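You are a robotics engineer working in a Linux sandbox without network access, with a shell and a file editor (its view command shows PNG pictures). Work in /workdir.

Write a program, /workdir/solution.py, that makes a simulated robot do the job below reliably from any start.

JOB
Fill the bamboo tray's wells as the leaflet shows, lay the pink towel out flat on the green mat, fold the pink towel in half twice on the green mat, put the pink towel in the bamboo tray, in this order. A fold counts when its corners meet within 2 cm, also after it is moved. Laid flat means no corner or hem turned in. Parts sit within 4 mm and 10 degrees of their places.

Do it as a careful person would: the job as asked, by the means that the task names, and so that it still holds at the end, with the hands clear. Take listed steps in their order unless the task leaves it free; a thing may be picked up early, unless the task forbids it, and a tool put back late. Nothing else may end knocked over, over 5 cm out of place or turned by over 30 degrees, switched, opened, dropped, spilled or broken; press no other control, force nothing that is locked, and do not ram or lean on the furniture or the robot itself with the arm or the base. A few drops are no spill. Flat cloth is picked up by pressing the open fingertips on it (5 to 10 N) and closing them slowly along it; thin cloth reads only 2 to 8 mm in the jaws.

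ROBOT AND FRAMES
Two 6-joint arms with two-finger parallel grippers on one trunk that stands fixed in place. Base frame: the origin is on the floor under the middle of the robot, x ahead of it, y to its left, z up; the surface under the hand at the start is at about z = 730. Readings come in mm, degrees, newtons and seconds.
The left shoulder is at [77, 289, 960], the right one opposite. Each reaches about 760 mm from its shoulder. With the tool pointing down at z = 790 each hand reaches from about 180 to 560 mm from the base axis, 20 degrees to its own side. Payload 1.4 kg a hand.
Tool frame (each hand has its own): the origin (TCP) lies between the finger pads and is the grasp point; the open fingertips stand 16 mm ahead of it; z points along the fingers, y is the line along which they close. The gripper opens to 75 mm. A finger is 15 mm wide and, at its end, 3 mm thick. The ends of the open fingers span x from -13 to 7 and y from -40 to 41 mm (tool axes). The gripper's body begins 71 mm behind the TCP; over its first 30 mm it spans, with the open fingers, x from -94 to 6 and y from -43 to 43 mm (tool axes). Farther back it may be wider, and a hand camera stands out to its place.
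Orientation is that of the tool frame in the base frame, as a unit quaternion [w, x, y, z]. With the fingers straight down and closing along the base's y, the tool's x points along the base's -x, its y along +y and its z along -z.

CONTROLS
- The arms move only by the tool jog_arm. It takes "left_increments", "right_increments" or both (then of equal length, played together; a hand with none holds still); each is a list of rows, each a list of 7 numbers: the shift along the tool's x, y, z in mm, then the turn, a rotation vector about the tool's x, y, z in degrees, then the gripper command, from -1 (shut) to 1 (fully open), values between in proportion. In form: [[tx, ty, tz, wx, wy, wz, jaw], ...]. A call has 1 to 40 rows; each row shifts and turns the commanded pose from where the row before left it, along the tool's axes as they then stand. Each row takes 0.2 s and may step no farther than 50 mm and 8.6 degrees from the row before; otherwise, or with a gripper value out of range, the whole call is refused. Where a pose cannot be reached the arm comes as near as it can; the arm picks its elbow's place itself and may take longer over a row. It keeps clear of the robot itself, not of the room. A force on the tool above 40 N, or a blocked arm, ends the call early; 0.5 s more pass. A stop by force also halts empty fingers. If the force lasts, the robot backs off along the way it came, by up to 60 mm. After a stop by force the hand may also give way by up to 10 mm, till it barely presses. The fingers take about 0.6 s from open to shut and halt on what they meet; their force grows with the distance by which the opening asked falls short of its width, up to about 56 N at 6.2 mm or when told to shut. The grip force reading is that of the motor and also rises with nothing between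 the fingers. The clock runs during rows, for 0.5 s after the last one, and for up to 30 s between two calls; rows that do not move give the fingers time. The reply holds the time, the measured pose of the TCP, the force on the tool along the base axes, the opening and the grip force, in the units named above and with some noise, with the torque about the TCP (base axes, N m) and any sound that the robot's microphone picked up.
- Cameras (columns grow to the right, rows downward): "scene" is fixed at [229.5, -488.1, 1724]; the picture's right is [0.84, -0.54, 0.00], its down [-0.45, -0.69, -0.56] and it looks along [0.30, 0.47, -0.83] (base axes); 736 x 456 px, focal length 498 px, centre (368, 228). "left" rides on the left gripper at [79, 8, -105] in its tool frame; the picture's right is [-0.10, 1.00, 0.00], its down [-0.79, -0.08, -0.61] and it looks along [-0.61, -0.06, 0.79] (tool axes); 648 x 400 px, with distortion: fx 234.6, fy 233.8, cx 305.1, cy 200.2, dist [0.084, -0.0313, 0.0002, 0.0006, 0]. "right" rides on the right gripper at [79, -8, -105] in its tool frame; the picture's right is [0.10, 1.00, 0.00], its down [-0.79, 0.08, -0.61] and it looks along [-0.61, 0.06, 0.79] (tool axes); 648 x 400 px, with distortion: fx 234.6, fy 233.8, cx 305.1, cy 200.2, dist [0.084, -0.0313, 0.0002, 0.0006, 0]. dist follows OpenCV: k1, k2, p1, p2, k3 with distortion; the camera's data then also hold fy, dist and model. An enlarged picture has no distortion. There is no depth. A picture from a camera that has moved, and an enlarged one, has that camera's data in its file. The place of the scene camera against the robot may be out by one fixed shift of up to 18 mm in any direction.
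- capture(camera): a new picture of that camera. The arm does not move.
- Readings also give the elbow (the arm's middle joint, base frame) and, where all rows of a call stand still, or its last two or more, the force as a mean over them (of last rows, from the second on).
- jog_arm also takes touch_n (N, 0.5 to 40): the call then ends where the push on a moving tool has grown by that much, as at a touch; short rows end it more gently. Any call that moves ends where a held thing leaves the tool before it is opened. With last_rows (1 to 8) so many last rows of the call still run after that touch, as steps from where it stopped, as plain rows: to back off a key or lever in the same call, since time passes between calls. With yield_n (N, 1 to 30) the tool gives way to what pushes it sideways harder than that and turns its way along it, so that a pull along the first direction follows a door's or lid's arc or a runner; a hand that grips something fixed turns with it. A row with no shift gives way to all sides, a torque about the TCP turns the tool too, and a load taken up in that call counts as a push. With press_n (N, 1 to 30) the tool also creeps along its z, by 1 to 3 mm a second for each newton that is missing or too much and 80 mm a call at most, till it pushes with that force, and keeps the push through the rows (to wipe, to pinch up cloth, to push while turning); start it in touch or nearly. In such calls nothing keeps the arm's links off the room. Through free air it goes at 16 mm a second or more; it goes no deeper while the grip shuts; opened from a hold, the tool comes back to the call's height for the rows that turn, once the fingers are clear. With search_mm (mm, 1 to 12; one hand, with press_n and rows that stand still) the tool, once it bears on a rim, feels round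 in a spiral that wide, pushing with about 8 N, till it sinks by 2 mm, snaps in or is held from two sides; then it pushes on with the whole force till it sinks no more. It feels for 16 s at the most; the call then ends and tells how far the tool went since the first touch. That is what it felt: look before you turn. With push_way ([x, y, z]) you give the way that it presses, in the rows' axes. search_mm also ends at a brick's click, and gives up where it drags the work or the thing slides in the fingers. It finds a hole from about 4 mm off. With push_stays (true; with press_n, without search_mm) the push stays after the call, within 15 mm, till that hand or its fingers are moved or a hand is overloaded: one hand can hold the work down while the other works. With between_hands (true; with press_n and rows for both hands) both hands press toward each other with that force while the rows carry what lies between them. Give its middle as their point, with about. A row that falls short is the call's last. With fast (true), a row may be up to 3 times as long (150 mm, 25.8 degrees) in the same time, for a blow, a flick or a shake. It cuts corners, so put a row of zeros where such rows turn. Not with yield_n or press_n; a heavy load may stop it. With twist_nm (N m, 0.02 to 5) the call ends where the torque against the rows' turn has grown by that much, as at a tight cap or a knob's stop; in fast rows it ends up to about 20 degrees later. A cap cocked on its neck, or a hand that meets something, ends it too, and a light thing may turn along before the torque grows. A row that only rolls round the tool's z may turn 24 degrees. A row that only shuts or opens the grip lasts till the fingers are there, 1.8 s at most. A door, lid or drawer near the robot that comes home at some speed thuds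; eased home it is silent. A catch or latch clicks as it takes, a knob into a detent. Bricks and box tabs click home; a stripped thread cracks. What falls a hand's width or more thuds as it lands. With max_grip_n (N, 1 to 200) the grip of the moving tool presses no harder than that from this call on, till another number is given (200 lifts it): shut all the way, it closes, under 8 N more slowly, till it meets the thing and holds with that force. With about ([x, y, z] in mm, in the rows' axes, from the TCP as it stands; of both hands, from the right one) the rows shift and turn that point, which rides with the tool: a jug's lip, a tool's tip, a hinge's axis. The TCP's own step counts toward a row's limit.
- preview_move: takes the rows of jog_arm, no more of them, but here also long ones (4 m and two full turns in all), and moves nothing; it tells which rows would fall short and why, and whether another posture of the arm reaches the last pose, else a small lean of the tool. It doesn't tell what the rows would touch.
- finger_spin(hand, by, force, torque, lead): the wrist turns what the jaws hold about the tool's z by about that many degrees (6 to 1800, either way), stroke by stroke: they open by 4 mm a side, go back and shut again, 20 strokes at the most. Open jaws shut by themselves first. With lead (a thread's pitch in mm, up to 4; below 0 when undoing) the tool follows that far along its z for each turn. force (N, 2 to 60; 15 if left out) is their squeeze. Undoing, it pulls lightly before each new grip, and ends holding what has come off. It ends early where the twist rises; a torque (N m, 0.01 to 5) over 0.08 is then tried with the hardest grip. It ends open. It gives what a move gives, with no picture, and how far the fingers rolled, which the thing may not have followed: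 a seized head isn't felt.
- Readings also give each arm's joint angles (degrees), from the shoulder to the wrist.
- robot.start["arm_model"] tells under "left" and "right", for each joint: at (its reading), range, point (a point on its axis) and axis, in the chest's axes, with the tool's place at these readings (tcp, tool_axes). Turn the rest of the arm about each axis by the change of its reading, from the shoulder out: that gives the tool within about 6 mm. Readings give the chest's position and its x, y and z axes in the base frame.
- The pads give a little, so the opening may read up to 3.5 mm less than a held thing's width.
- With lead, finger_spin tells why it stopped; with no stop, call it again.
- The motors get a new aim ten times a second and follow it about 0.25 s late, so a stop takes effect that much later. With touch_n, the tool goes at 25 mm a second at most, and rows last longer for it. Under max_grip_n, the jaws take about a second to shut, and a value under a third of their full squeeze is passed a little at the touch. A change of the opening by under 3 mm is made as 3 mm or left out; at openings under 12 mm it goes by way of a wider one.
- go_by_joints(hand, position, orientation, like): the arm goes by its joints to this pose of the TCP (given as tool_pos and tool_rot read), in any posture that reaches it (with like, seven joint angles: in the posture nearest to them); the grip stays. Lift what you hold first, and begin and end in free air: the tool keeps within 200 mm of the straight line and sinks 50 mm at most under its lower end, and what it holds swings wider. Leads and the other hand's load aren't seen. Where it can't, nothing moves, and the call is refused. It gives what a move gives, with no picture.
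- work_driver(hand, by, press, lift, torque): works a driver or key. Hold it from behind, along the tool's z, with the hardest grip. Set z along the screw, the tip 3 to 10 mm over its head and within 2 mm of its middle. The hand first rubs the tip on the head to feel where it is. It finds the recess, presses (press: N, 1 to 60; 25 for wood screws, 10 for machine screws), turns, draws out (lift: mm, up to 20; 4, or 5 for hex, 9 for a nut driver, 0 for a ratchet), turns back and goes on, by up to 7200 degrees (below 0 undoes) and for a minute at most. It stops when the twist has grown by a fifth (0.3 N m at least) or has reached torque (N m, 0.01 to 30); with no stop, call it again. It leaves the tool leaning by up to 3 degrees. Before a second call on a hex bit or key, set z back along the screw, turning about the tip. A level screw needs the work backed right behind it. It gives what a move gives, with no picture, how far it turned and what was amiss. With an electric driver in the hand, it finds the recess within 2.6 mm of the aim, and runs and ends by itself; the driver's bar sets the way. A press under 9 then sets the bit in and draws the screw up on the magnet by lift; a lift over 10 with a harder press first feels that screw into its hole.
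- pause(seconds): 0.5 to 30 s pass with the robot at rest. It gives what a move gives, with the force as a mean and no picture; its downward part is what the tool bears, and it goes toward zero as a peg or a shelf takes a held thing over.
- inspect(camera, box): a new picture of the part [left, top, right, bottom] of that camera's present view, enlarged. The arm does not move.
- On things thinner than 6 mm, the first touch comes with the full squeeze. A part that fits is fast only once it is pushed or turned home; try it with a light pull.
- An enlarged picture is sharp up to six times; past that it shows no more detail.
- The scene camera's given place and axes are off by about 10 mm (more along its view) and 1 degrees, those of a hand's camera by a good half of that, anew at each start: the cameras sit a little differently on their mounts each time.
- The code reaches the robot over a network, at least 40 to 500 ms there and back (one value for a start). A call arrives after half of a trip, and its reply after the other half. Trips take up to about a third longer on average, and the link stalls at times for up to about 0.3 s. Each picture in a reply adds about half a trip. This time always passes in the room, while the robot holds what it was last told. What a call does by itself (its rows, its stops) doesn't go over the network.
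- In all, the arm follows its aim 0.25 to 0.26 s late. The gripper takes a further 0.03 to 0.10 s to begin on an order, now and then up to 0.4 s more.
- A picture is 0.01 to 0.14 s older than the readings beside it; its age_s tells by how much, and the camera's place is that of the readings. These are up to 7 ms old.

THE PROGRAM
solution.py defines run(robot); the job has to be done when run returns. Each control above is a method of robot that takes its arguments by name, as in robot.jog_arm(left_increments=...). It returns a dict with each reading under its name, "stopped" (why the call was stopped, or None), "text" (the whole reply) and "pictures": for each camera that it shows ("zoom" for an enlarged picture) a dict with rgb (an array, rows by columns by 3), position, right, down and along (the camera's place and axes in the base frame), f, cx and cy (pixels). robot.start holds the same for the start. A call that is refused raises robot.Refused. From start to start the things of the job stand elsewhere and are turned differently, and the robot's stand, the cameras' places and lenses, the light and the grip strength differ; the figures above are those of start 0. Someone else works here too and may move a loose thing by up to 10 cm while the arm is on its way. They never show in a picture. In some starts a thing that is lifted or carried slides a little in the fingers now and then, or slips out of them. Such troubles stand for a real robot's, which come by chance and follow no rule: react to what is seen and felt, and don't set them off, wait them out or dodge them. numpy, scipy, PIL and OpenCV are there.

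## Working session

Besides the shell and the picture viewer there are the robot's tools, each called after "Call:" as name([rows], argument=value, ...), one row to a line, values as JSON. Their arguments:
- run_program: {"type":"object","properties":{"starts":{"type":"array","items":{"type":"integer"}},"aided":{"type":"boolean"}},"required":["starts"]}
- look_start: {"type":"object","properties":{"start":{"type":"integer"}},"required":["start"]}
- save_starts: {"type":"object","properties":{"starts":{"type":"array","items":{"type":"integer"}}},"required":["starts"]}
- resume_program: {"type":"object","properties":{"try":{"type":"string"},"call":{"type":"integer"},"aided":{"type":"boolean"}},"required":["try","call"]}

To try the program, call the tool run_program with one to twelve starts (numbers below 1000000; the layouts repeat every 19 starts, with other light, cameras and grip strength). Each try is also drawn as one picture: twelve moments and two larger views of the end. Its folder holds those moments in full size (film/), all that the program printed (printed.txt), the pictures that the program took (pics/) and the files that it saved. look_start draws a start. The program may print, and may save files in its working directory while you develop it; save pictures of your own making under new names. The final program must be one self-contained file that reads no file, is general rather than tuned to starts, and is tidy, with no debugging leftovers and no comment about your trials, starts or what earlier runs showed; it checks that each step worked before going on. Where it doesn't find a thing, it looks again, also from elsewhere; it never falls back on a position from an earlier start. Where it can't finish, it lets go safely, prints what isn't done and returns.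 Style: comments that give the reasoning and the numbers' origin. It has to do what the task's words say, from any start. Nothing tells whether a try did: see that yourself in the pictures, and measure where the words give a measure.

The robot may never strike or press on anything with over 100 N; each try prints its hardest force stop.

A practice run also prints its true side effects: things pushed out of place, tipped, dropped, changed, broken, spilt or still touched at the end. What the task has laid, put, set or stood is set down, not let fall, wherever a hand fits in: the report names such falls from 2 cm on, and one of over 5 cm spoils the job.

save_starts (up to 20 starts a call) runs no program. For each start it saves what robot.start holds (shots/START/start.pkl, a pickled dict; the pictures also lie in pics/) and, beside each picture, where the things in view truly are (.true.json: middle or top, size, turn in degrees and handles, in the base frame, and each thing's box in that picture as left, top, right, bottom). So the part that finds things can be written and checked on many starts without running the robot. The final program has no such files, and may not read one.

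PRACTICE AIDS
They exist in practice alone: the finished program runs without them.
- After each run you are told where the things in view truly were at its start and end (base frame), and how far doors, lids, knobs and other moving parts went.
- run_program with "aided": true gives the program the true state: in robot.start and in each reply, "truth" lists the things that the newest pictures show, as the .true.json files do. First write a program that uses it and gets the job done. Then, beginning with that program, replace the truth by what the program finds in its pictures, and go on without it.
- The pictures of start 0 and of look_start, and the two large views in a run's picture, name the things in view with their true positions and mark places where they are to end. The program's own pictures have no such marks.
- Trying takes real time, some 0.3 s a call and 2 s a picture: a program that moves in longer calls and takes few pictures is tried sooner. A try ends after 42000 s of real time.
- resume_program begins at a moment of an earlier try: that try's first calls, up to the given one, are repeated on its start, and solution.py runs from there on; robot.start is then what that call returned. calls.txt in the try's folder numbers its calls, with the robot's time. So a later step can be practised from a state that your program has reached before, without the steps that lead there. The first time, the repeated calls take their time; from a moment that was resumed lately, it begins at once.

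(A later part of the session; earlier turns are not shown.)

```bash
cd /workdir && sed -n 420,630p p6_cloth.py; cat p9_run.py; cat p0_doc.py
```

```text
    def aim(picture, point):
        corner, hem = corner_seen(picture, mat, strip.corners[0, 0] + point - plan.point, -strip.along, hems[0])
        note("AIM", (inside(corner, hem, FLAP_INSET) - point) @ np.stack([strip.along, strip.across]).T, wrap(bearing(hem) - bearing(hems[0])))  # DEV
        return inside(corner, hem, FLAP_INSET), wrap(bearing(hem) - bearing(hems[0]))

    # The strip is a little bowed, so each end is reckoned from its own hem.
    mat, hems = rig.calibration.mat, unit(strip.corners[:, 1] - strip.corners[:, 0])
    plan = plan_pinch(rig, "left", inside(strip.corners[0, 0], hems[0], FLAP_INSET), bearing(hems[0]))
    if plan.cost == math.inf:
        return False
    rig.travel({"right": rest_pose("right")})
    if not pinch(rig, cloth, plan, FLAP_OPENING, 10, 200, aim):
        return True
    start, axes = at_height(tip_of(rig, "left"), MAT_Z), rig.pose("left")[1]

    def way(corner, hem, *stages):
        """Let go, the ridge and the flap beyond it unroll by their length less what has slipped
        under the fingertips, and 5 mm away from the open side. The farther the hand leans over, the
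        less the two layers part in doing so; 55 degrees is all that the gripper's body allows."""
        goal = inside(corner, hem, 11.5 - FLAP_INSET - FLAP_OPENING / 2) - 1 * hem
        return [(start + part * (goal - start) + z * Z, leaning(attitude(bearing(heading)), np.cross(heading, Z), lean))
                for part, z, lean in stages for heading in [(1 - part) * -axes[:, 0] + part * hem]]

    # The pinch and the turning drag the strip by about 15 mm, so its left end is measured when the
    # hand is nearly there.
    corner = strip.corners[1, 0] + start - plan.point - 15 * strip.along
    over = way(corner, hems[1], (0.2, 88, 16), (0.45, 110, 38), (0.75, 82, 55), (0.9, 52, 55), (0.99, 36, 55))
    # Two layers read 6 mm or more in the jaws, and one 4 mm; then the end is put back.
    if not (bring(rig, {"left": [(start + 12 * strip.along + 35 * Z, axes)]}, 70) and rig.width["left"] > 5):
        note("ONE LAYER", rig.width["left"])  # DEV
        carry(rig, {"left": [(start - 5 * strip.along + 15 * Z, axes)]}, 70)
        return True
    if not bring(rig, {"left": over}, 100, rest=2):
        return True
    guess = corner  # DEV
    corner, hem = corner_seen(rig.look("left"), mat, corner, strip.along, hems[1])
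    dev_end(rig, strip, guess, corner, wrap(bearing(hem) - bearing(hems[1])))  # DEV
    down, = way(corner, hem, (1, 23, 55))
    if bring(rig, {"left": [down]}, 40, rest=1):
        rig.settle({"left": within_reach(rig, "left", *down)}, 2, 2)
        note("W", rig.width["left"], tip_of(rig, "left") - down[0])  # DEV
        let_go(rig, ["left"])
        dev_look(rig, "unrolled", strip.along)  # DEV
    return True


def unfold(rig, cloth, packet, work):
    """Undoes both folds as far as one hand can. It takes the top layer alone by its hem, lifts it
    till the towel hangs, and lays it down leftward. That leaves a long hem on top, on the robot's
    side. False if the hand cannot reach."""
    # Both fingertips bear on the top layer even if it is 2 cm short.
    plan = plan_pinch(rig, "left", packet.corners[1, 0] + UNDO[0] * packet.across - 40 * packet.along,
                      bearing(packet.across), 20)
    if plan.cost == math.inf:
        return False
    rig.travel({"right": rest_pose("right")})
    if any(pinch(rig, cloth, plan, opening, 7, 200) for opening in (30, 35, 42)) and raise_cloth(rig, ["left"], 35):
        def way(*stages):
            return {"left": [(to_base(work, (20 + UNDO[0], v, MAT_Z + z)), attitude(work[2])) for v, z in stages]}

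        # The towel hangs 370 mm from the jaws; its hem grazes the mat at first, and so trails.
        note("UNDO w", rig.width["left"], UNDO); tw("undo lifted")  # DEV
        if (bring(rig, way((100, 130), (20, 200), (-70, 290), (-190, 400)), 130, rest=3)
                and dev_span(rig, "undo hang")  # DEV
                and bring(rig, way((-190, 370), (-90, 315), (50, 150), (140, 50), (175, 17)), 130, rest=1)):
            let_go(rig, ["left"])
    return True


# The packet is pinched this far off its middle, toward the side with the four corners; any farther
# from the jaws, the lowest of them would droop and be turned under when it is laid down.
OFF_MIDDLE = 16


def plan_packet(rig, hems, along):
    """The packet is taken by its four hems, which keeps its corners together; by its crease it
    would fan open. One fingertip bears on top of it and the other, by a lean of 12 degrees, on the
    mat 5 mm before the hems. Gives the pinch, and the headings of the packet, hems first, as it
    lies and as it is to lie in the tray; they count on from each other the way the wrist can turn."""
    point, tray, options = hems - 32 * along + OFF_MIDDLE * np.cross(Z, along), rig.calibration.tray, []
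    for side, end in itertools.product((90, -90), (90, -90)):
        plans, headings = [], []
        for at, angle in ((point, bearing(along)), (to_base(tray, (0, -26, 0)), tray[2] + end)):
            plans.append(plan_pinch(rig, "right", at, angle + side, lean=-12 * toward(angle)))
            radial = bearing(at - ARM_BASE["right"])
            headings.append(radial + wrap(angle + side - radial) - side)
        # The crease, which is let down first, had better hang at the end away from the parts.
        options.append((plans[0].cost + min(plans[1].cost, 60) / 2 + 20 * (end < 0), plans[0], side, *headings))
    return min(options, key=lambda option: option[0])[1:]


def slide_packet(rig, packet, work):
    """The left hand presses its open fingertips on the packet and slides it within the right hand's
    reach, turning it till its hems face that arm. Cloth clings to cloth more than to the mat, so the
    layers move as one, except that the top one gives way toward the crease. So the packet never
    goes crease first: it goes sideways from the table's edge, turns, and only then goes right."""
    turned = wrap(-135 - bearing(packet.along))
    for y in range(130, 300, 15):
        way = vec(work[0] + 150, y, MAT_Z) - packet.middle
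        stages = [(packet.middle + way * (ramp(part, 0, 0.4), ramp(part, 0.4, 1), 0), part * turned)
                  for part in np.linspace(0, 1, 6)]
        if tray_gap(rig, np.vstack([circle(place, 130, 16)[:, 0] for place, _ in stages])) > 5:
            break

    def poses(heading, z):
        return [tip_pose(place + z * Z, attitude(heading + angle)) for place, angle in stages]

    heading = max(range(-180, 180, 15), key=lambda h: min(rig.room("left", *pose) for pose in poses(h, 15)))
    rig.travel({"left": poses(heading, HOVER)[0], "right": rest_pose("right")}, {"left": FULL_OPENING})
    rig.move({"left": poses(heading, 4 * LAYER + 10)[:1]}, 120)
    press_down(rig, "left", 3, [FULL_OPENING] * 8)
    note("SLIDE", stages[-1], heading, tip_of(rig, "left"))  # DEV
    rig.move({"left": poses(heading, tip_of(rig, "left")[2] - MAT_Z)[1:]}, 130, press_n=3)
    note("SLID", tip_of(rig, "left"), rig.reply["left_ft_force"])  # DEV
    rig.shift({"left": 90 * Z}, 120)
    return stages[-1][0], turn(Z * turned) @ packet.along


def carry_packet(rig, cloth, packet, plan, side, first, last):
    """Lifts the packet till it hangs clear of the parts, and lays it into the tray crease first."""
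    def stage(crease, heading, ahead, z):
        return (at_height(crease + ahead * toward(heading) + OFF_MIDDLE * toward(heading + 90), MAT_Z + z),
                leaning(attitude(heading + side), -toward(heading), 12))

    # Four layers in a ridge read 11 to 13 mm; with less, the lowest has been left behind.
    rig.travel({"left": rest_pose("left")})
    dev_quad("before", packet.along)  # DEV
    if not (pinch(rig, cloth, plan, 74, 8, 200) and rig.width["right"] > 9 and raise_cloth(rig, ["right"], 35)):
        return packet.middle, packet.along
    # The middle of the tray's floor is at v = -26. The fingertips end 155 mm from the crease.
    goal = to_base(rig.calibration.tray, (0, -26, MAT_Z))
    start, end = packet.corners[0].mean(0), goal - 106 * toward(last)
    way = [stage(start, first, 140, 90), stage(start, first, 90, 155), stage(start, first, 50, 215)]
    way += [stage(start + part * (end - start), first + part * (last - first), 50 * (1 - part), 240)
            for part in (0.2, 0.4, 0.6, 0.8, 1)]
    if (bring(rig, {"right": way}, 130, rest=3)
            and bring(rig, {"right": [stage(end, last, ahead, z) for ahead, z in
                                      ((10, 175), (40, 140), (85, 105), (133, 60), (155, 27))]}, 100, rest=1)):
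        note("W", rig.width["right"])  # DEV
        let_go(rig, ["right"], 54)
        dev_look(rig, "free", toward(last), "right")  # DEV
    return goal, toward(last)


def in_tray(rig, cloth):
    u, v, _ = from_base(rig.calibration.tray, cloth.outline).T
    note("INTRAY", u.min(), u.max(), v.min(), v.max())  # DEV
    return max(abs(u).max() - TRAY_HALF[0], -v.min() - TRAY_HALF[1], v.max() - RACK_FROM_V - 10) < 20


def put_away(rig, cloth, packet, work):
    """Takes the packet into the tray, or else within reach of the hand that can. Gives where its
    middle is then, and the way from its crease to its hems."""
    plan, *headings = plan_packet(rig, packet.corners[1].mean(0), packet.along)
    note("PUT", plan.cost, *headings)  # DEV
    if plan.cost > 20:
        return slide_packet(rig, packet, work)
    return carry_packet(rig, cloth, packet, plan, *headings)


def fold_towel(rig, expected):
    """Lays the towel out, folds it twice and puts it in the tray; gives how far apart its corners
    are there. It is looked at after every move, and its outline tells whether to go on, to try that
    move again, or to undo the folds and begin anew."""
    # Bounds of the long and the short sides and of a corner's gap after each step. A fold that is
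    # 2 cm off makes the outline 1 cm larger. The loose ones tell a poor fold from a heap.
    shapes = (((390, 430), (258, 290), 13), ((385, 430), (122, 158), 18), ((185, 240), (122, 175), 30))
    loose_packet = (160, 270), (100, 200), 50
    done, folds, way, tried = 0, 0, Y, []  # steps that have worked; folds made, well or poorly
    for hand in HANDS:  # told only to shut, the jaws often halt on the ridge with a fifth of that
        rig.grip({hand: FULL_OPENING}, max_grip_n=50)
    for moves_left in range(MOVES, 0, -1):
        cloth = see_towel(rig, expected, 2**folds)
        sheet, work = Sheet(cloth, way), work_frame(rig)
        dev_sheet(rig, done, cloth, sheet)  # DEV
        if done == 3:
            view_tray(rig)
            if in_tray(rig, cloth):
                return corners_apart(rig, sheet, TRAY_FLOOR_Z)
        # Moving it may part the corners by a little more. Starting anew takes up to ten moves.
        if (done < 3 and sheet.measures(*shapes[done])
                and dev_accept(done, tried)  # DEV
                and (done < 2 or moves_left < 10 or corners_apart(rig, sheet, MAT_Z) < 18.5)):
            done += 1
        elif done and not sheet.measures(*shapes[done - 1]):
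            done = 0
        expected, way = footprint(work), Y
        try:
            if done == 3:
                middle, way = put_away(rig, cloth, sheet, work)
                expected = circle(middle, 130, 12)[:, 0]
            elif done == 2 and fold_across(rig, cloth, sheet):
                folds, expected = 2, circle(sheet.middle + 100 * sheet.along, 130, 12)[:, 0]
            elif done == 1 and fold_along(rig, cloth, sheet, work):
                folds, expected = 1, expected[:28] + 25 * toward(work[2])
            elif folds and sheet.measures(*loose_packet) and unfold(rig, cloth, sheet, work):
                done, folds, expected = 0, 1, expected[:28]
            else:
                lay_out(rig, cloth, work, tried, False if folds else dev_side())
                done = folds = 0
        except Trouble as trouble:
            print(f"A move was broken off ({trouble}); the next look shows what has come of it.")
            note("TROUBLE", trouble)  # DEV
        release(rig)
    raise Trouble("the towel does not come to lie as it should")


# ---------------------------------------------------------------------------------------------
# The job
# ---------------------------------------------------------------------------------------------

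def run(robot):
    rig = Rig(robot)
    rig = make_rig(robot)  # DEV
    left_to_do = "the wells are not all filled, and the towel is not folded and in the tray"
    try:
        pictures = survey(rig)
        heap = Cloth(pictures, rig.calibration.mat, MAT_Z + LAYER)
        fill_wells(rig)
        left_to_do = "the towel is not folded and in the tray"
        rig.standing = [(0, WELL_V, 100, 20)]
        apart = fold_towel(rig, heap.outline[::15] if heap.area
                           else circle(at_height(heap.mat, MAT_Z), 200, 12)[:, 0])
        print("The job is done." if apart <= 20 else
              f"Not done: the towel is in the tray, but its corners are {apart:.0f} mm apart.")
    except (Trouble, robot.Refused) as trouble:
        note(_tb.format_exc())  # DEV
        print(f"Not done: {left_to_do} ({trouble}).")
    try:
        release(rig)
        rig.travel({hand: rest_pose(hand) for hand in HANDS}, {hand: FULL_OPENING for hand in HANDS})
    except (Trouble, robot.Refused) as trouble:
        print(f"The hands could not be brought to rest ({trouble}).")
"""Fills the bamboo tray's wells, lays the pink towel out, folds it twice and puts it in the tray.

The arms' readings are some degrees off, so the program first calibrates both arms and their
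cameras on the outlines of the mat and the tray, and refines that with every later picture. Each
step is aimed from close by and looked at afterwards; one that did not work is tried again.
Lengths are in mm, angles in degrees, forces in newtons.
"""
```

```bash
cd /workdir && cat p5_towel.py; cat build.py exphead.py exp_lay.py devhead.py
```

```text
# ---------------------------------------------------------------------------------------------
# Seeing the towel
# ---------------------------------------------------------------------------------------------

TOWEL_LONG, TOWEL_SHORT = 418.0, 276.0  # measured on the towel lying flat
LAYER = 6.0  # what each layer adds to the folded towel's height

Tip = collections.namedtuple("Tip", "index point inward angle blunt sides square")


def glares(rgb):
    return (rgb[..., 0] > 240) & (rgb[..., 2] >= rgb[..., 1])


def shows_towel(rgb):
    return (is_pink(rgb) > 0.3) | glares(rgb)


def sort_cloth(picture, points, mat):
    """Masks of the points that show the towel's pink, bare ground, glare on the mat (which only
    the towel is bright enough for), and anything at all."""
    view = picture.colours(points) * ~behind_beam(points, picture.place)[..., None]
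    u, v, _ = from_base(mat, points).transpose(2, 0, 1)
    glare = glares(view) & (in_box(u, v, MAT_HALF[0] - 15, MAT_HALF[1] - 15) > 0)
    pale = ndimage.binary_erosion((is_pale(view) > 0.7) & (is_pink(view) < 0.1) & ~glare,
                                  iterations=2)  # blurred edges are pale too, but thin
    bare = (is_mat(view) > 0.6) | (is_wood(view) > 0.8) | pale
    return np.array([is_pink(view) > 0.3, bare, glare, view.max(-1) > 8])


def hem_seen(picture, mat, point, outward, spread):
    """Where a picture from close by shows the towel to end `outward` of a point on it, and which
    way is truly outward there. A line is fitted to its edge over `spread` mm to either side; where
    that edge is hidden, the result is None."""
    sideways, aside, steps = np.cross(Z, outward), np.linspace(-spread, spread, 15), np.arange(0, 170, 0.5)
    points = at_height(point, MAT_Z + LAYER - 1) + aside[:, None, None] * sideways + steps[:, None] * outward
    pink, bare, glare, seen = sort_cloth(picture, points, mat)
    cloth, beyond = (ndimage.binary_opening(mask, np.ones((1, 5))) for mask in (pink | glare, bare))
    ends = (steps * (cloth & (beyond.cumsum(1) == 0))).max(1)
    # What follows the edge may be too shadowed to tell, but it must not be the hand itself.
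    clear = (ends > 0) & (seen & (abs(steps - ends[:, None] - 6) < 3)).any(1)
    if clear.sum() < 8:
        return None
    slope, distance = stats.theilslopes(ends[clear], aside[clear], method="joint")[:2]
    return point + distance * outward, unit(outward - slope * sideways)


def corner_seen(picture, mat, corner, outward, hem):
    """Measures a corner that is known to about a centimetre. Its hem runs the way `hem` and faces
    `outward`. Gives the corner and that way anew, or as they were if an edge is hidden."""
    end = hem_seen(picture, mat, corner - 20 * outward + 45 * hem, outward, 32)
    side = hem_seen(picture, mat, corner - 20 * outward + 28 * hem, -hem, 8)
    if end is None or side is None or end[1] @ outward < 0.95:
        return corner, hem
    hem = unit(hem - (hem @ end[1]) * end[1])
    return end[0] + (side[0] - end[0]) @ hem * hem, hem


def evenly(line, step):
    """A closed line, smoothed a little and with its points `step` apart."""
    line = ndimage.gaussian_filter1d(line, 1.0, axis=0, mode="wrap")
    line = np.vstack([line, line[:1]])
    along = np.r_[0, np.cumsum(length(np.diff(line, axis=0)))]
    return np.stack([np.interp(np.arange(0, along[-1], step), along, k) for k in line.T], 1)


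class Cloth:
    """The towel's footprint at the height z: what some picture shows pink and none shows bare,
    so that several views carve away what a heap's height adds to each."""

    def __init__(self, pictures, mat, z):
        plan = Plan(mat[:2] - (350, 490), mat[:2] + (350, 490), 2)
        points = plan.points(z)
        pink, bare, glare, seen = np.any([sort_cloth(p, points, mat) for p in pictures], 0)
        labels, count = ndimage.label(ndimage.binary_opening((pink | glare) & ~bare, np.ones((3, 3))))
        self.area, self.z, self.mat = 0.0, z, mat.copy()
        if not count:
            return
        mask = labels == 1 + np.argmax(ndimage.sum(pink, labels, range(1, count + 1)))
        mask = ndimage.binary_fill_holes(ndimage.binary_closing(mask, np.ones((3, 3))))
        contour = max(cv2.findContours(np.uint8(mask), cv2.RETR_EXTERNAL, cv2.CHAIN_APPROX_NONE)[0],
                      key=len)[:, 0]
        self.area = mask.sum() * plan.cell**2
        self.whole = (ndimage.binary_dilation(mask, iterations=3) & ~mask & ~seen).sum() < 12
        self.outline = evenly(points[contour[:, 1], contour[:, 0]], 2.0)

    def tips(self):
        """Where the outline comes to a point, judged over 30 mm to either side. `blunt` is the
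        angle over 10 mm: about 110 degrees for a true corner, and more for a rounded fold."""
        line = self.outline
        before, after, *close = (unit(np.roll(line, k, 0) - line) for k in (15, -15, 5, -5))
        inward = unit(before + after)
        angle, blunt = (np.degrees(np.arccos(np.clip((a * b).sum(1), -1, 1)))
                        for a, b in ((before, after), close))
        blunt = ndimage.minimum_filter1d(blunt, 5, mode="wrap")
        winding = np.cross(line, np.roll(line, -1, 0))[:, 2].sum()
        angle[np.cross(after, before)[:, 2] * winding < 0] = 180  # a notch is no tip
        sharpest = (angle == ndimage.minimum_filter1d(angle, 21, mode="wrap")) & (angle < 140)
        tips = []
        for k in np.flatnonzero(sharpest):
            # A corner that lies out has two straight hems, 80 mm long at least, at a right angle.
            hems = [line.take(k + way * np.arange(5, 41), 0, mode="wrap") for way in (-1, 1)]
            sides = [unit(hem[-1] - hem[0]) for hem in hems]
            bow = max(abs(np.cross(hem - hem[0], side)[:, 2]).max() for hem, side in zip(hems, sides))
            square = ramp(abs(sides[0] @ sides[1]), 0.4, 0.15) * ramp(bow, 8, 3)
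            tips.append(Tip(k, line[k], inward[k], angle[k], blunt[k], sides, square))
        return tips

    def shift_seen(self, picture, point, radius, expected=0 * Z):
        """How far off a picture from close by shows the outline around a point to be, the nearest
        parts counting most; None if no shift within 25 mm of the expected one makes it fit."""
        plan, most = Plan(point[:2] - radius, point[:2] + radius + 0.5, 1), 25
        pink, bare, _, _ = sort_cloth(picture, plan.points(self.z), self.mat)
        votes = (1.0 * pink - bare) / (1 + (2.5 * length(plan.xy - point[:2]) / radius) ** 4)
        inside = np.full(np.array(votes.shape) + 2 * most, -1, np.float32)
        cv2.fillPoly(inside, [np.int32(((self.outline + expected)[:, :2] - plan.low + most)[:, ::-1].round())], 1)
        misfit = (abs(votes).sum() - cv2.matchTemplate(inside, np.float32(votes), cv2.TM_CCORR)) / 2
        shifts = most - np.indices(misfit.shape).transpose(1, 2, 0)
        best = np.unravel_index(np.argmin(misfit + min(4, radius / 20) * length(shifts)), misfit.shape)
        note("shift", shifts[best], misfit[best] / radius, abs(votes).sum() / radius**2)  # DEV
        fits = misfit[best] < 14 * radius and abs(shifts[best]).max() < most
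        return vec(*shifts[best], 0) + expected if fits else None


class Sheet:
    """The four sides that fit a Cloth's outline best; dragging bows a hem by a centimetre, so
    long sides are parabolas. `along` is the direction of the longer two that is nearest to a given
    way; `across` points to the right of it. corners[a][b] is at the end -along (a = 0) or +along
    (a = 1), and on the side -across or +across."""

    def __init__(self, cloth, way):
        _, (first, second), angle = cv2.minAreaRect(np.float32(cloth.outline[:, :2]))
        along = toward(angle + 90 * (second > first))
        along *= 1 if along @ way > 0 else -1
        axes = np.stack([along, np.cross(along, Z)])
        local = cloth.outline @ axes.T
        low, high = local.min(0), local.max(0)
        local, half = (local - (low + high) / 2), (high - low) / 2
        nearest = np.argmin(half - abs(local), 1)
        sides, self.waviness = {}, 0.0
        for k, side in itertools.product((0, 1), (0, 1)):
            some = local[(nearest == k) & ((local[:, k] > 0) == side) & (abs(local[:, 1 - k]) < half[1 - k] - 20)]
            sides[k, side] = np.poly1d(np.polyfit(some[:, 1 - k], some[:, k], 1 + (half[1 - k] > 120))
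                                       if len(some) > 10 else 0)
            self.waviness = max([self.waviness, *abs(sides[k, side](some[:, 1 - k]) - some[:, k])])
        self.corners = np.zeros((2, 2, 3))
        for a, b in itertools.product((0, 1), (0, 1)):
            meet = vec(0, 0)
            for k in (0, 1) * 3:
                meet[k] = np.clip(sides[k, (a, b)[k]](meet[1 - k]), -half[k] - 30, half[k] + 30)
            self.corners[a, b] = ((low + high) / 2 + meet) @ axes + MAT_Z * Z
        self.middle = self.corners.mean((0, 1))
        self.lengths = length(self.corners[1] - self.corners[0])
        self.widths = length(self.corners[:, 1] - self.corners[:, 0])
        self.along = unit((self.corners[1] - self.corners[0]).sum(0))
        self.across = np.cross(self.along, Z)
        # A corner that is turned in leaves a gap between the outline and where its sides meet.
        self.gaps = length((cloth.outline[:, None, None] - self.corners)[..., :2]).min(0)

    def measures(self, lengths, widths, gap):
        """Whether both long and both short sides lie within these bounds and no corner is missing."""
        return (all(lengths[0] < side < lengths[1] for side in self.lengths)
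                and all(widths[0] < side < widths[1] for side in self.widths)
                and max(self.gaps.max(), self.waviness) < gap)


def long_hems(cloth):
    """Pairs of tips, the left one first, by how likely they are the ends of a long hem: about as
    far apart as that hem is long, with the outline running straight from one to the other, and
    best of all square corners whose sides point at each other. A likely pair scores over -50."""
    def likelihood(pair):
        way = pair[0].point - pair[1].point
        first, last = sorted(tip.index for tip in pair)
        aside = np.roll(abs(np.cross(cloth.outline - pair[0].point, unit(way))[:, 2]), -first)
        bow = min(aside[:last - first].max(), aside[last - first:].max())
        score = -max(0.7 * (TOWEL_LONG - 10 - length(way)), 2.5 * (length(way) - TOWEL_LONG - 10), 0)
        score -= 1.5 * max(bow - 20, 0)
        for tip in pair:
            aligned = max(abs(side @ unit(way)) for side in tip.sides)
            score += 40 * tip.square * ramp(aligned, 0.85, 0.97) - max(tip.angle - 100, 0) / 2
        return score

    pairs = itertools.combinations(sorted(cloth.tips(), key=lambda tip: -tip.point[1]), 2)
    return sorted(((likelihood(pair), *pair) for pair in pairs), key=lambda entry: -entry[0])


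def see_towel(rig, expected, layers=1):
    """Looks at the towel where it is expected, from at least two sides and until all of its
    outline has been seen. If it is not there, the whole mat is searched."""
    mat, pictures = rig.calibration.mat, []
    thirds = [to_base(mat, [(u - 60, v + dv, MAT_Z) for u in (-200, 0, 150) for dv in (-150, 150)])
              for v in (250, -250, 0)]
    for _ in range(7):
        pictures.append(look_over(rig, expected, pictures))
        cloth = Cloth(pictures, rig.calibration.mat, MAT_Z + min(layers * LAYER - 1, 16))
        if cloth.area > 0.08 * TOWEL_LONG * TOWEL_SHORT:
            expected = cloth.outline[::15]
            if cloth.whole and len(pictures) >= 2 + (layers == 1 and cloth.area < 0.4 * TOWEL_LONG * TOWEL_SHORT):
                keep("cloth", pictures[-1], outline=cloth.outline, tips=[tuple(t)[1:] for t in cloth.tips()], area=cloth.area)  # DEV
                return cloth
        elif thirds:
            expected = thirds.pop(0)
    raise Trouble("the towel cannot be seen whole")


def corners_apart(rig, packet, floor):
    """How far apart the four corners of the towel are that lies folded twice on this floor. From
    above, its top layer is a smooth face that no sharp edge crosses. That layer goes the longest way
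    round the folds, so its corner is the innermost; the farthest one shows in the outline beyond it."""
    out, aside = np.mgrid[-50:22:0.25, -50:22:0.25]
    points = (at_height(packet.corners[1, 0], floor + 4 * LAYER)
              + out[..., None] * packet.along - aside[..., None] * packet.across)
    frame = points[::287, ::287].reshape(4, 3)
    whole = look_over(rig, frame, backs=range(0, 250, 25), heights=(260,))
    picture = rig.close_up(whole, frame, 3)
    _KEPT[-1].update(tag="gap", packet=packet.corners, along=packet.along, floor=floor)  # DEV
    # Glare leaves green unsaturated the longest. A shadow's edge is as steep blurred as it is
    # unblurred, and so drops out of the difference.
    light = np.log(picture.colours(points)[..., 1] + 10)
    sharp = np.hypot(*(ndimage.gaussian_filter(light, np.roll((1.5, 6), k), np.roll((1, 0), k))
                       - ndimage.gaussian_filter(light, np.roll((4, 6), k), np.roll((1, 0), k))
                       for k in (0, 1)))
    top, low = (ndimage.binary_opening(shows_towel(cv2.GaussianBlur(picture.colours(level), (0, 0), 1.5)),
                                       iterations=3) for level in (points, points - 2 * LAYER * Z))
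    if not top[:80, :80].any():
        return math.inf
    smooth = top & (sharp < 3.5 * np.median(sharp[top]))
    labels, _ = ndimage.label(ndimage.binary_erosion(smooth, iterations=2, border_value=1))
    face = labels == 1 + np.bincount(labels[:80, :80].ravel(), minlength=2)[1:].argmax()
    corner = np.unravel_index(np.argmax(np.where(face, out + aside, -np.inf)), face.shape)
    out, aside = out - out[corner], aside - aside[corner]
    # The blur ends the face 2.5 mm short of either hem.
    return (np.hypot(out, aside) * (low & (out >= 0) & (aside >= 0))).max() - 3.5
import sys,glob,re
mode=sys.argv[1] if len(sys.argv)>1 else 'dev'
parts=sorted(glob.glob('p[1-8]_*.py'))
body=''.join(open(p).read() for p in parts)
if mode=='final':
    src=open('p0_doc.py').read()+body+open('p9_run.py').read()
    src=''.join(l for l in src.splitlines(True) if not l.rstrip().endswith('# DEV'))
else:
    src=open('devhead.py').read()+body+open('exphead.py').read()+open('p9_run.py' if mode=='dev' else mode).read()
    src+='''
_run=run
def run(robot):
    try: _run(robot)
    except Exception as e: note(_tb.format_exc()); print('EXC',repr(e)[:200])
    finally: finish()
'''
open('solution.py','w').write(src); compile(src,'solution.py','exec')
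open('lib.py','w').write('def note(*a):\n    if VERBOSE[0]: print(*a)\nVERBOSE=[0]\ndef keep(*a,**k): pass\n'+body)
def corners(): return truth('pink towel','own_corners')
def tw(tag):
    if not _D['truth']: return
    C=corners(); note('TOWEL',tag,C.round().astype(int).tolist(),truth('pink towel','lies_open'),'top',truth('pink towel','top_z'),'sides',[int(length(C[i]-C[(i+1)%4])) for i in range(4)],[int(length(C[i]-C[i+2])) for i in range(2)])
def shot(rig,tag,P=None,rad=330):
    scene(rig,tag,corners().mean(0) if P is None else P,rad); tw(tag)
def ccal(rig): return to_base(rig.calibration.mat,corners()-at_height(truth('green mat','top'),0))
def own(rig,hand,tag): keep(tag,rig.snap(hand,(145,50,465,250)))
def park(rig,h): rig.travel({h:mirrored(h,(330,300,1230),0,45,0)})
NAMES=['base coat bottle','colour coat bottle','gloss coat bottle','nail oil bottle','sanding block']
USE_TRUTH=[False]
def dev_in_tray(rig,name):
    """true place of a thing, carried over to the calibration's frame by way of the tray"""
    T=truth('bamboo tray'); tp=vec(T[0],T[1],float(truth('bamboo tray','yaw')))
    for t in _D['truth']:
        if t['name']=='bamboo tray' and 'centre' in t: tp[2]=t['yaw']
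    return to_base(rig.calibration.tray,from_base(tp,truth(name)))
def dev_spots(rig,spots,first=0):
    if not _D['truth'] or any(truth(n) is None for n in NAMES): return spots
    tr=[dev_in_tray(rig,n)-37*Z for n in NAMES[first:first+len(spots)]]
    note('SPOTERR',[((f-t)[:2].round().astype(int).tolist(),round(float(s),2)) for (f,s),t in zip(spots,tr)])
    return [(at_height(t,ground_at(rig.calibration.tray,t)),1) for t in tr] if USE_TRUTH[0] else spots
def dev_held(rig,held,tag,number=None,look=False):
    f=held.foot(); s=''; t=''
    if number is not None: s=(f-well_of(rig.calibration,number))@turn(Z*rig.calibration.tray[2])
    if look and _D['truth']:
        n=NAMES[PARTS.index(held.part)]
        t=('true centre-model',(dev_in_tray(rig,n)-37*Z-f)@rig.pose(held.hand)[1],'tilt',truth(n,'tilt'))
    note('HELD',tag,'w',rig.width[held.hand],held.foot_in_tool if tag=='gripped' else s,'F',rig.reply.get(held.hand+'_ft_force'),*t)
def variant(**d):
    L=open('/workdir/queue.txt').read().strip().split('\n'); open('/workdir/queue.txt','w').write('\n'.join(L[1:]))
    v=eval('dict('+L[0]+')'); note('VAR',v); d.update(v); return type('V',(),d)
def old(rig): rig.calibration.empty_wells=set(range(5)); rig.standing=[(0,0,*TRAY_HALF)]
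def quad(tag,ref=0,order=(0,3,2,1),way=Y):
    """corners from bottom to top: (along way, across, height)"""
    C=corners(); s=np.cross(way,Z); P=C[:,:2]; mx=max(length(P[i]-P[j]) for i in range(4) for j in range(4))
    note('Q',tag,*[(int(round((C[k]-C[ref])@way)),int(round((C[k]-C[ref])@s)),int(C[k][2]-730)) for k in order],'max',int(round(mx)),'ref',C[ref][:2].round())
def dev_quad(tag,way):
    if not _D['truth']: return
    C=corners(); o=np.argsort(C[:,2]); s=np.cross(way,Z); P=C[:,:2]; mx=max(length(P[i]-P[j]) for i in range(4) for j in range(4))
    note('Q',tag,*[(int(round((C[k]-C[o[0]])@way)),int(round((C[k]-C[o[0]])@s)),int(C[k][2]-730)) for k in o],'max',int(round(mx)))
def dev_pinch(rig,hand,tag,p):
    s=''
    if tag=="shut": keep(tag,rig.snap(hand),tip=tip_of(rig,hand),width=rig.width[hand])
    if _D['truth'] and tag!='above':
        C=ccal(rig); t=tip_of(rig,hand); A=rig.pose(hand)[1]; h=unit(at_height(-A[:,0],0))
        for k in np.argsort(length(C-t))[:2]:
            if length(C[k]-t)<170: s+=f' c{k}'+str(vec((C[k]-t)@h,(C[k]-t)@np.cross(Z,h),C[k][2]-730).round())
    if tag!='above': note('PINCH',hand,tag,tip_of(rig,hand)-p,'w',rig.width[hand],s)
def dev_hang(rig):
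    for hand in HANDS:
        keep('hang',rig.snap(hand),tip=tip_of(rig,hand),width=rig.width[hand])
    if not _D['truth']: return True
    for hand in HANDS:
        C=ccal(rig); t=tip_of(rig,hand)
        note('HANG',hand,*[f'c{k}'+str((C[k]-t).round())+f' {length(C[k]-t):.0f}' for k in np.argsort(length(C-t))[:2]])
    return True
def dev_sheet(rig,done,cloth,sh):
    note('SHEET',done,'area',int(cloth.area/1000),'L',sh.lengths.round(),'W',sh.widths.round(),'gaps',sh.gaps.ravel().round(),'wav',round(float(sh.waviness),1),'mid',sh.middle[:2].round(),'dir',round(bearing(sh.along)))
    if not _D['truth']: return
    tw('seen'); C=corners()
    if done==1:
        for k in np.argsort(C[:,2])[:4]:
            j=min((j for j in range(4) if j!=k),key=lambda j:length(C[j]-C[k]))
            if (C[j][2],j)>(C[k][2],k): note('F1',round(float((C[j]-C[k])@sh.along)),round(float((C[j]-C[k])@sh.across)))
    if done>=2: dev_quad('seen',sh.along)
def dev_look(rig,tag,along,hand='left'):
    if _D['truth']: keep(tag,rig.snap(hand),tip=tip_of(rig,hand),width=rig.width[hand]); dev_quad(tag,along)
def dev_end(rig,strip,guess,seen,swing):
    if not _D['truth']: return
    C=ccal(rig); A=np.stack([strip.along,strip.across]).T; _KEPT[-1].update(tag='end',tip=tip_of(rig,'left'),width=rig.width['left'])
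    note('END','seen-guess',(seen-guess)@A,'swing',swing,'true-seen',[((C[k]-seen)@A).round() for k in np.argsort(C[:,2])[:2]])
def qpinch(rig,hand,point,axes,opening,force):
    rig.travel({hand: tip_pose(point + 60 * Z, axes)}, {hand: opening})
    above = tip_pose(point + (18 + 10 * abs(axes[2, 0]) + opening / 2 * abs(axes[2, 1])) * Z, axes)
    rig.move({hand: [above]}, 120, {hand: opening}); rig.settle({hand: above}, within=1.5, tries=2)
    for _ in range(4):
        before = tip_of(rig, hand)[2]
        press_down(rig, hand, force, [opening] * 8)
        if tip_of(rig, hand)[2] > before - 1.5 or tip_of(rig, hand)[2] < MAT_Z + 2: break
    openings = np.linspace(opening, 0, 9)[1:]
    while len(openings) and not press_down(rig, hand, force, openings):
        openings = openings[1:][openings[1:] < rig.width[hand] - 2]
def dev_regrip(rig,hand,force):
    g=lambda:(rig.width[hand],rig.reply[hand+'_gripper_force'])
    if rig.width[hand]<1 or g()[1]>30: return
    a=g(); rig.grip({hand:0},max_grip_n=45); b=g(); c=None
    if b[1]<30:
        rig.grip({hand:0},max_grip_n=200); press_down(rig,hand,force,[14,0,0]); c=g()
    note('REGRIP',a,b,c)
def dev_fold(rig,tag):
    if not _D['truth']: return True
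    C=ccal(rig); s=''
    for h in HANDS:
        t=tip_of(rig,h); ks=[k for k in range(4) if (C[k][1]>C[:,1].mean())==(h=='left')]
        if tag=='hang': _D[h]=sorted(ks,key=lambda k:length(C[k]-t))
        a,b=_D[h]; s+=f' | {h[0]} w{rig.width[h]} '+(f'held{(C[a]-t).round()} ' if tag in('hang','down') else '')+(f'top-bot {(C[a]-C[b])[:2].round()} z{C[a][2]-730:.0f},{C[b][2]-730:.0f}' if tag in('down','free') else f'low{(C[b]-730*Z).round()}')
    note('FOLD',tag,s)
    if hasattr(rig,'scene0') and tag in _D.get('show',()): scene(rig,tag,at_height(C.mean(0),780),300)
    return True
def dev_below(rig,below):
    if _D['truth']: note('BELOW',*[None if below[h] is None else (below[h]-ccal(rig)[_D[h][1]]).round() for h in HANDS])
def dev_span(rig,tag):
    note('SPAN',tag,length(tip_of(rig,'left')-tip_of(rig,'right')),*[(rig.width[h],rig.reply[h+'_gripper_force'],rig.reply[h+'_ft_force'][1]) for h in HANDS]); tw(tag); return True
def dev_f1(rig,tag):
    note('LEAN',*[round(float(np.degrees(np.arcsin(-rig.pose(h)[1][0,2])))) for h in HANDS])

def eye_pose(rig,hand,eye,target):
    m,ma=rig.calibration.camera_in_tool(hand); best=None
    for h,p,r in itertools.product(range(-180,180,15),range(-30,51,10),(0,-20,20,-40,40)):
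        A=attitude(h,p,r); P=eye-A@m; l=(target-eye)@A@ma
        if l[2]<=0: continue
        ac,dn=l[0]/l[2],l[1]/l[2]
        if abs(ac)>0.8 or not -0.6<dn<-0.25 or (P+A@TIP)[2]<MAT_Z+45: continue
        c=abs(ac)*30+abs(p)/2+abs(r)/2+abs(wrap(h-bearing(-rig.pose(hand)[1][:,0])))/10
        if (best is None or c<best[0]) and rig.room(hand,P,A)>1: best=c,P,A
    return best and best[1:]
def dev_views(rig,hand,corner,along):
    if not _D['truth']: return
    corner=at_height(ccal(rig).mean(0),MAT_Z+12); across=np.cross(along,Z); d=0.8*along-0.6*across
    for tag,out,up in (('T',30,230),('B',190,220)):
        pose=eye_pose(rig,hand,corner+out*d+up*Z,corner)
        if pose is None: note('noview',tag); continue
        rig.travel({hand:pose},{hand:75},rest=2)
        p=rig.look(hand); _KEPT[-1].update(tag='v'+tag,along=along)
        pts=[corner+a*along+b*across+z*Z for a in(-60,35) for b in(-35,60) for z in(-12,20)]
        rig.close_up(p,pts,2); _KEPT[-1].update(tag='z'+tag,along=along)
def last_cloth(run,call,rig):
    K=_pk.load(open(f'/workdir/runs/{run}/kept.pkl','rb')); d=[k for k in K if k['tag']=='cloth' and k['n']<=call][-1]
    c=Cloth.__new__(Cloth); c.outline=d['outline']; c.area=d['area']; c.z=d['outline'][0,2]; c.mat=rig.calibration.mat.copy(); return c
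def layers(): 
    if 'order' not in _D: _D['order']=np.argsort(corners()[:,2])
    return _D['order']
def lq(tag,way):
    C=corners(); o=layers(); s=np.cross(way,Z); P=C[:,:2]; mx=max(length(P[i]-P[j]) for i in range(4) for j in range(4))
    note('Q',tag,*[(int(round((C[k]-C[o[0]])@way)),int(round((C[k]-C[o[0]])@s)),int(C[k][2]-730)) for k in o],'max',int(round(mx)))

import random as _rnd
_R=_rnd.SystemRandom(); TOWS=[_R.random()<0.5]
def dev_tow():
    t=TOWS[0]; TOWS[0]=False; return t
def dev_heading(outward):
    h=_R.choice([65,0])*(-1 if outward else 1); note('HEAD',h); return h

def run(robot):
    rig = make_rig(robot)
    pictures = survey(rig)
    heap = Cloth(pictures, rig.calibration.mat, MAT_Z + LAYER)
    expected = heap.outline[::15]; sp = Spreader(rig)
    for hand in HANDS: rig.grip({hand: FULL_OPENING}, max_grip_n=50)
    for move in range(16):
        cloth = see_towel(rig, expected, 1)
        sheet, work = Sheet(cloth, Y), work_frame(rig)
        dev_sheet(rig, 0, cloth, sheet); expected = footprint(work)
        try:
            if sheet.measures((390, 430), (258, 290), 13):
                note('FLAT'); sp = Spreader(rig)
                if move > 13: break
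                if _R.random() < 0.25:
                    note('SCRAMBLE fold'); fold_along(rig, cloth, sheet, work)
                else:
                    note('SCRAMBLE drop'); p = sheet.middle + _R.uniform(-150,170) * sheet.along + _R.uniform(-100,60) * sheet.across
                    plan = plan_pinch(rig, 'left', p, _R.uniform(-60,60), 80)
                    rig.travel({'right': rest_pose('right')}); qpinch(rig, 'left', plan.point, plan.axes, 44, 8)
                    raise_cloth(rig, ['left'], 60); carry(rig, {'left': [(to_base(work, (150, 60, MAT_Z + 330)), plan.axes)]}, 150)
            else: sp.move(cloth, work)
        except Trouble as trouble: note('TROUBLE', trouble)
        release(rig)
    rig.travel({hand: rest_pose(hand) for hand in HANDS}, {hand: FULL_OPENING for hand in HANDS})
import pickle as _pk, time as _time, os as _os, traceback as _tb, copy as _copy
import numpy as _np
_np.set_printoptions(suppress=True, linewidth=200, precision=1)
_LOG=open('log.txt','w'); _KEPT=[]; _STATES={}; _D={'n':0,'t':0,'truth':None,'rig':None,'t0':_time.time()}
def note(*a):
    _LOG.write(f"#{_D['n']} {_D['t']:.0f}s "+' '.join(str(round(x,1)) if isinstance(x,float) else str(x) for x in a)+'\n'); _LOG.flush()
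def keep(tag,picture,**extra):
    d={k:v for k,v in picture.__dict__.items() if k!='rgb'}
    d.update(extra); d.update(tag=tag,n=_D['n'],truth=_D['truth'],rgb=picture.rgb.round().astype('uint8'))
    import cv2
    d['rgb']=cv2.imencode('.png',d['rgb'])[1]
    if _D['rig'] is not None: d['state']=_D['rig'].calibration.state.copy()
    _KEPT.append(d)
def truth(name,key='centre'):
    for t in _D['truth'] or []:
        if t['name']==name and key in t: return _np.array(t[key])
class Proxy:
    def __init__(s,robot): s._r=robot; s.start=robot.start; s.Refused=robot.Refused; _D['truth']=robot.start.get('truth')
    def __getattr__(s,name):
        f=getattr(s._r,name)
        def call(**k):
            if _D['rig'] is not None:
                _STATES[_D['n']]=_copy.deepcopy({a:b for a,b in _D['rig'].__dict__.items() if a not in('robot','reply','calibration')}|{'cal':_D['rig'].calibration.__dict__})
            _D['n']+=1; r=f(**k); _D['t']=r.get('t',_D['t'])
            if r.get('truth'):
                old={(t['name'],'centre' in t):t for t in _D['truth'] or []}; old.update({(t['name'],'centre' in t):t for t in r['truth']}); _D['truth']=list(old.values())
            if name not in('capture','inspect'):
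                extra=[l[:170] for l in r['text'].split('\n') if not l.startswith(('left_','right_','chest','t:','right joints','left joints'))]
                hs=[h for h in('left','right') if h+'_increments' in k]
                note('  jog',len(k.get(hs[0]+'_increments')) if hs else name,{a:b for a,b in k.items() if 'incr' not in a} or '',*[f"{h[0]} {r[h+'_tool_pos']} F{r[h+'_ft_force']} w{r[h+'_width']} g{r[h+'_gripper_force']}" for h in hs],extra or '')
            return r
        return call
def scene(rig,tag='scene',P=None,rad=300):
    if P is None: d=rig.robot.capture(camera='scene')['pictures']['scene']; rig.scene0={k:v for k,v in d.items() if k!='rgb'}
    else:
        c=rig.scene0; dd=_np.array(P,float)-c['position']; z=dd@c['along']; u=c['cx']+c['f']*(dd@c['right'])/z; v=c['cy']+c['f']*(dd@c['down'])/z; r=c['f']*rad/z
        u=min(max(u,20),716); v=min(max(v,20),436)
        d=rig.robot.inspect(camera='scene',box=[int(x) for x in(max(0,u-r),max(0,v-r*.62),min(736,u+r),min(456,v+r*.62))])['pictures']['zoom']
    keep(tag,Picture(d))
def make_rig(robot,resume=None):
    robot=Proxy(robot)
    if resume is None:
        rig=Rig(robot); rig.scene0={k:v for k,v in robot.start['pictures']['scene'].items() if k!='rgb'}
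    else:
        st=_pk.load(open(f'/workdir/runs/{resume[0]}/states.pkl','rb'))[resume[1]]
        rig=Rig.__new__(Rig); rig.calibration=Calibration.__new__(Calibration); rig.calibration.__dict__.update(st.pop('cal')); rig.__dict__.update(st); rig.robot=robot; _D['n']=resume[1]
        rig._read(robot.start); rig.aim=dict(rig.joints)
    _D['rig']=rig; return rig
def finish():
    if _D['rig'] is not None: _STATES[_D['n']]=_copy.deepcopy({a:b for a,b in _D['rig'].__dict__.items() if a not in('robot','reply','calibration')}|{'cal':_D['rig'].calibration.__dict__})
    note('real time',_time.time()-_D['t0']); _pk.dump(_KEPT,open('kept.pkl','wb')); _pk.dump(_STATES,open('states.pkl','wb'))
```

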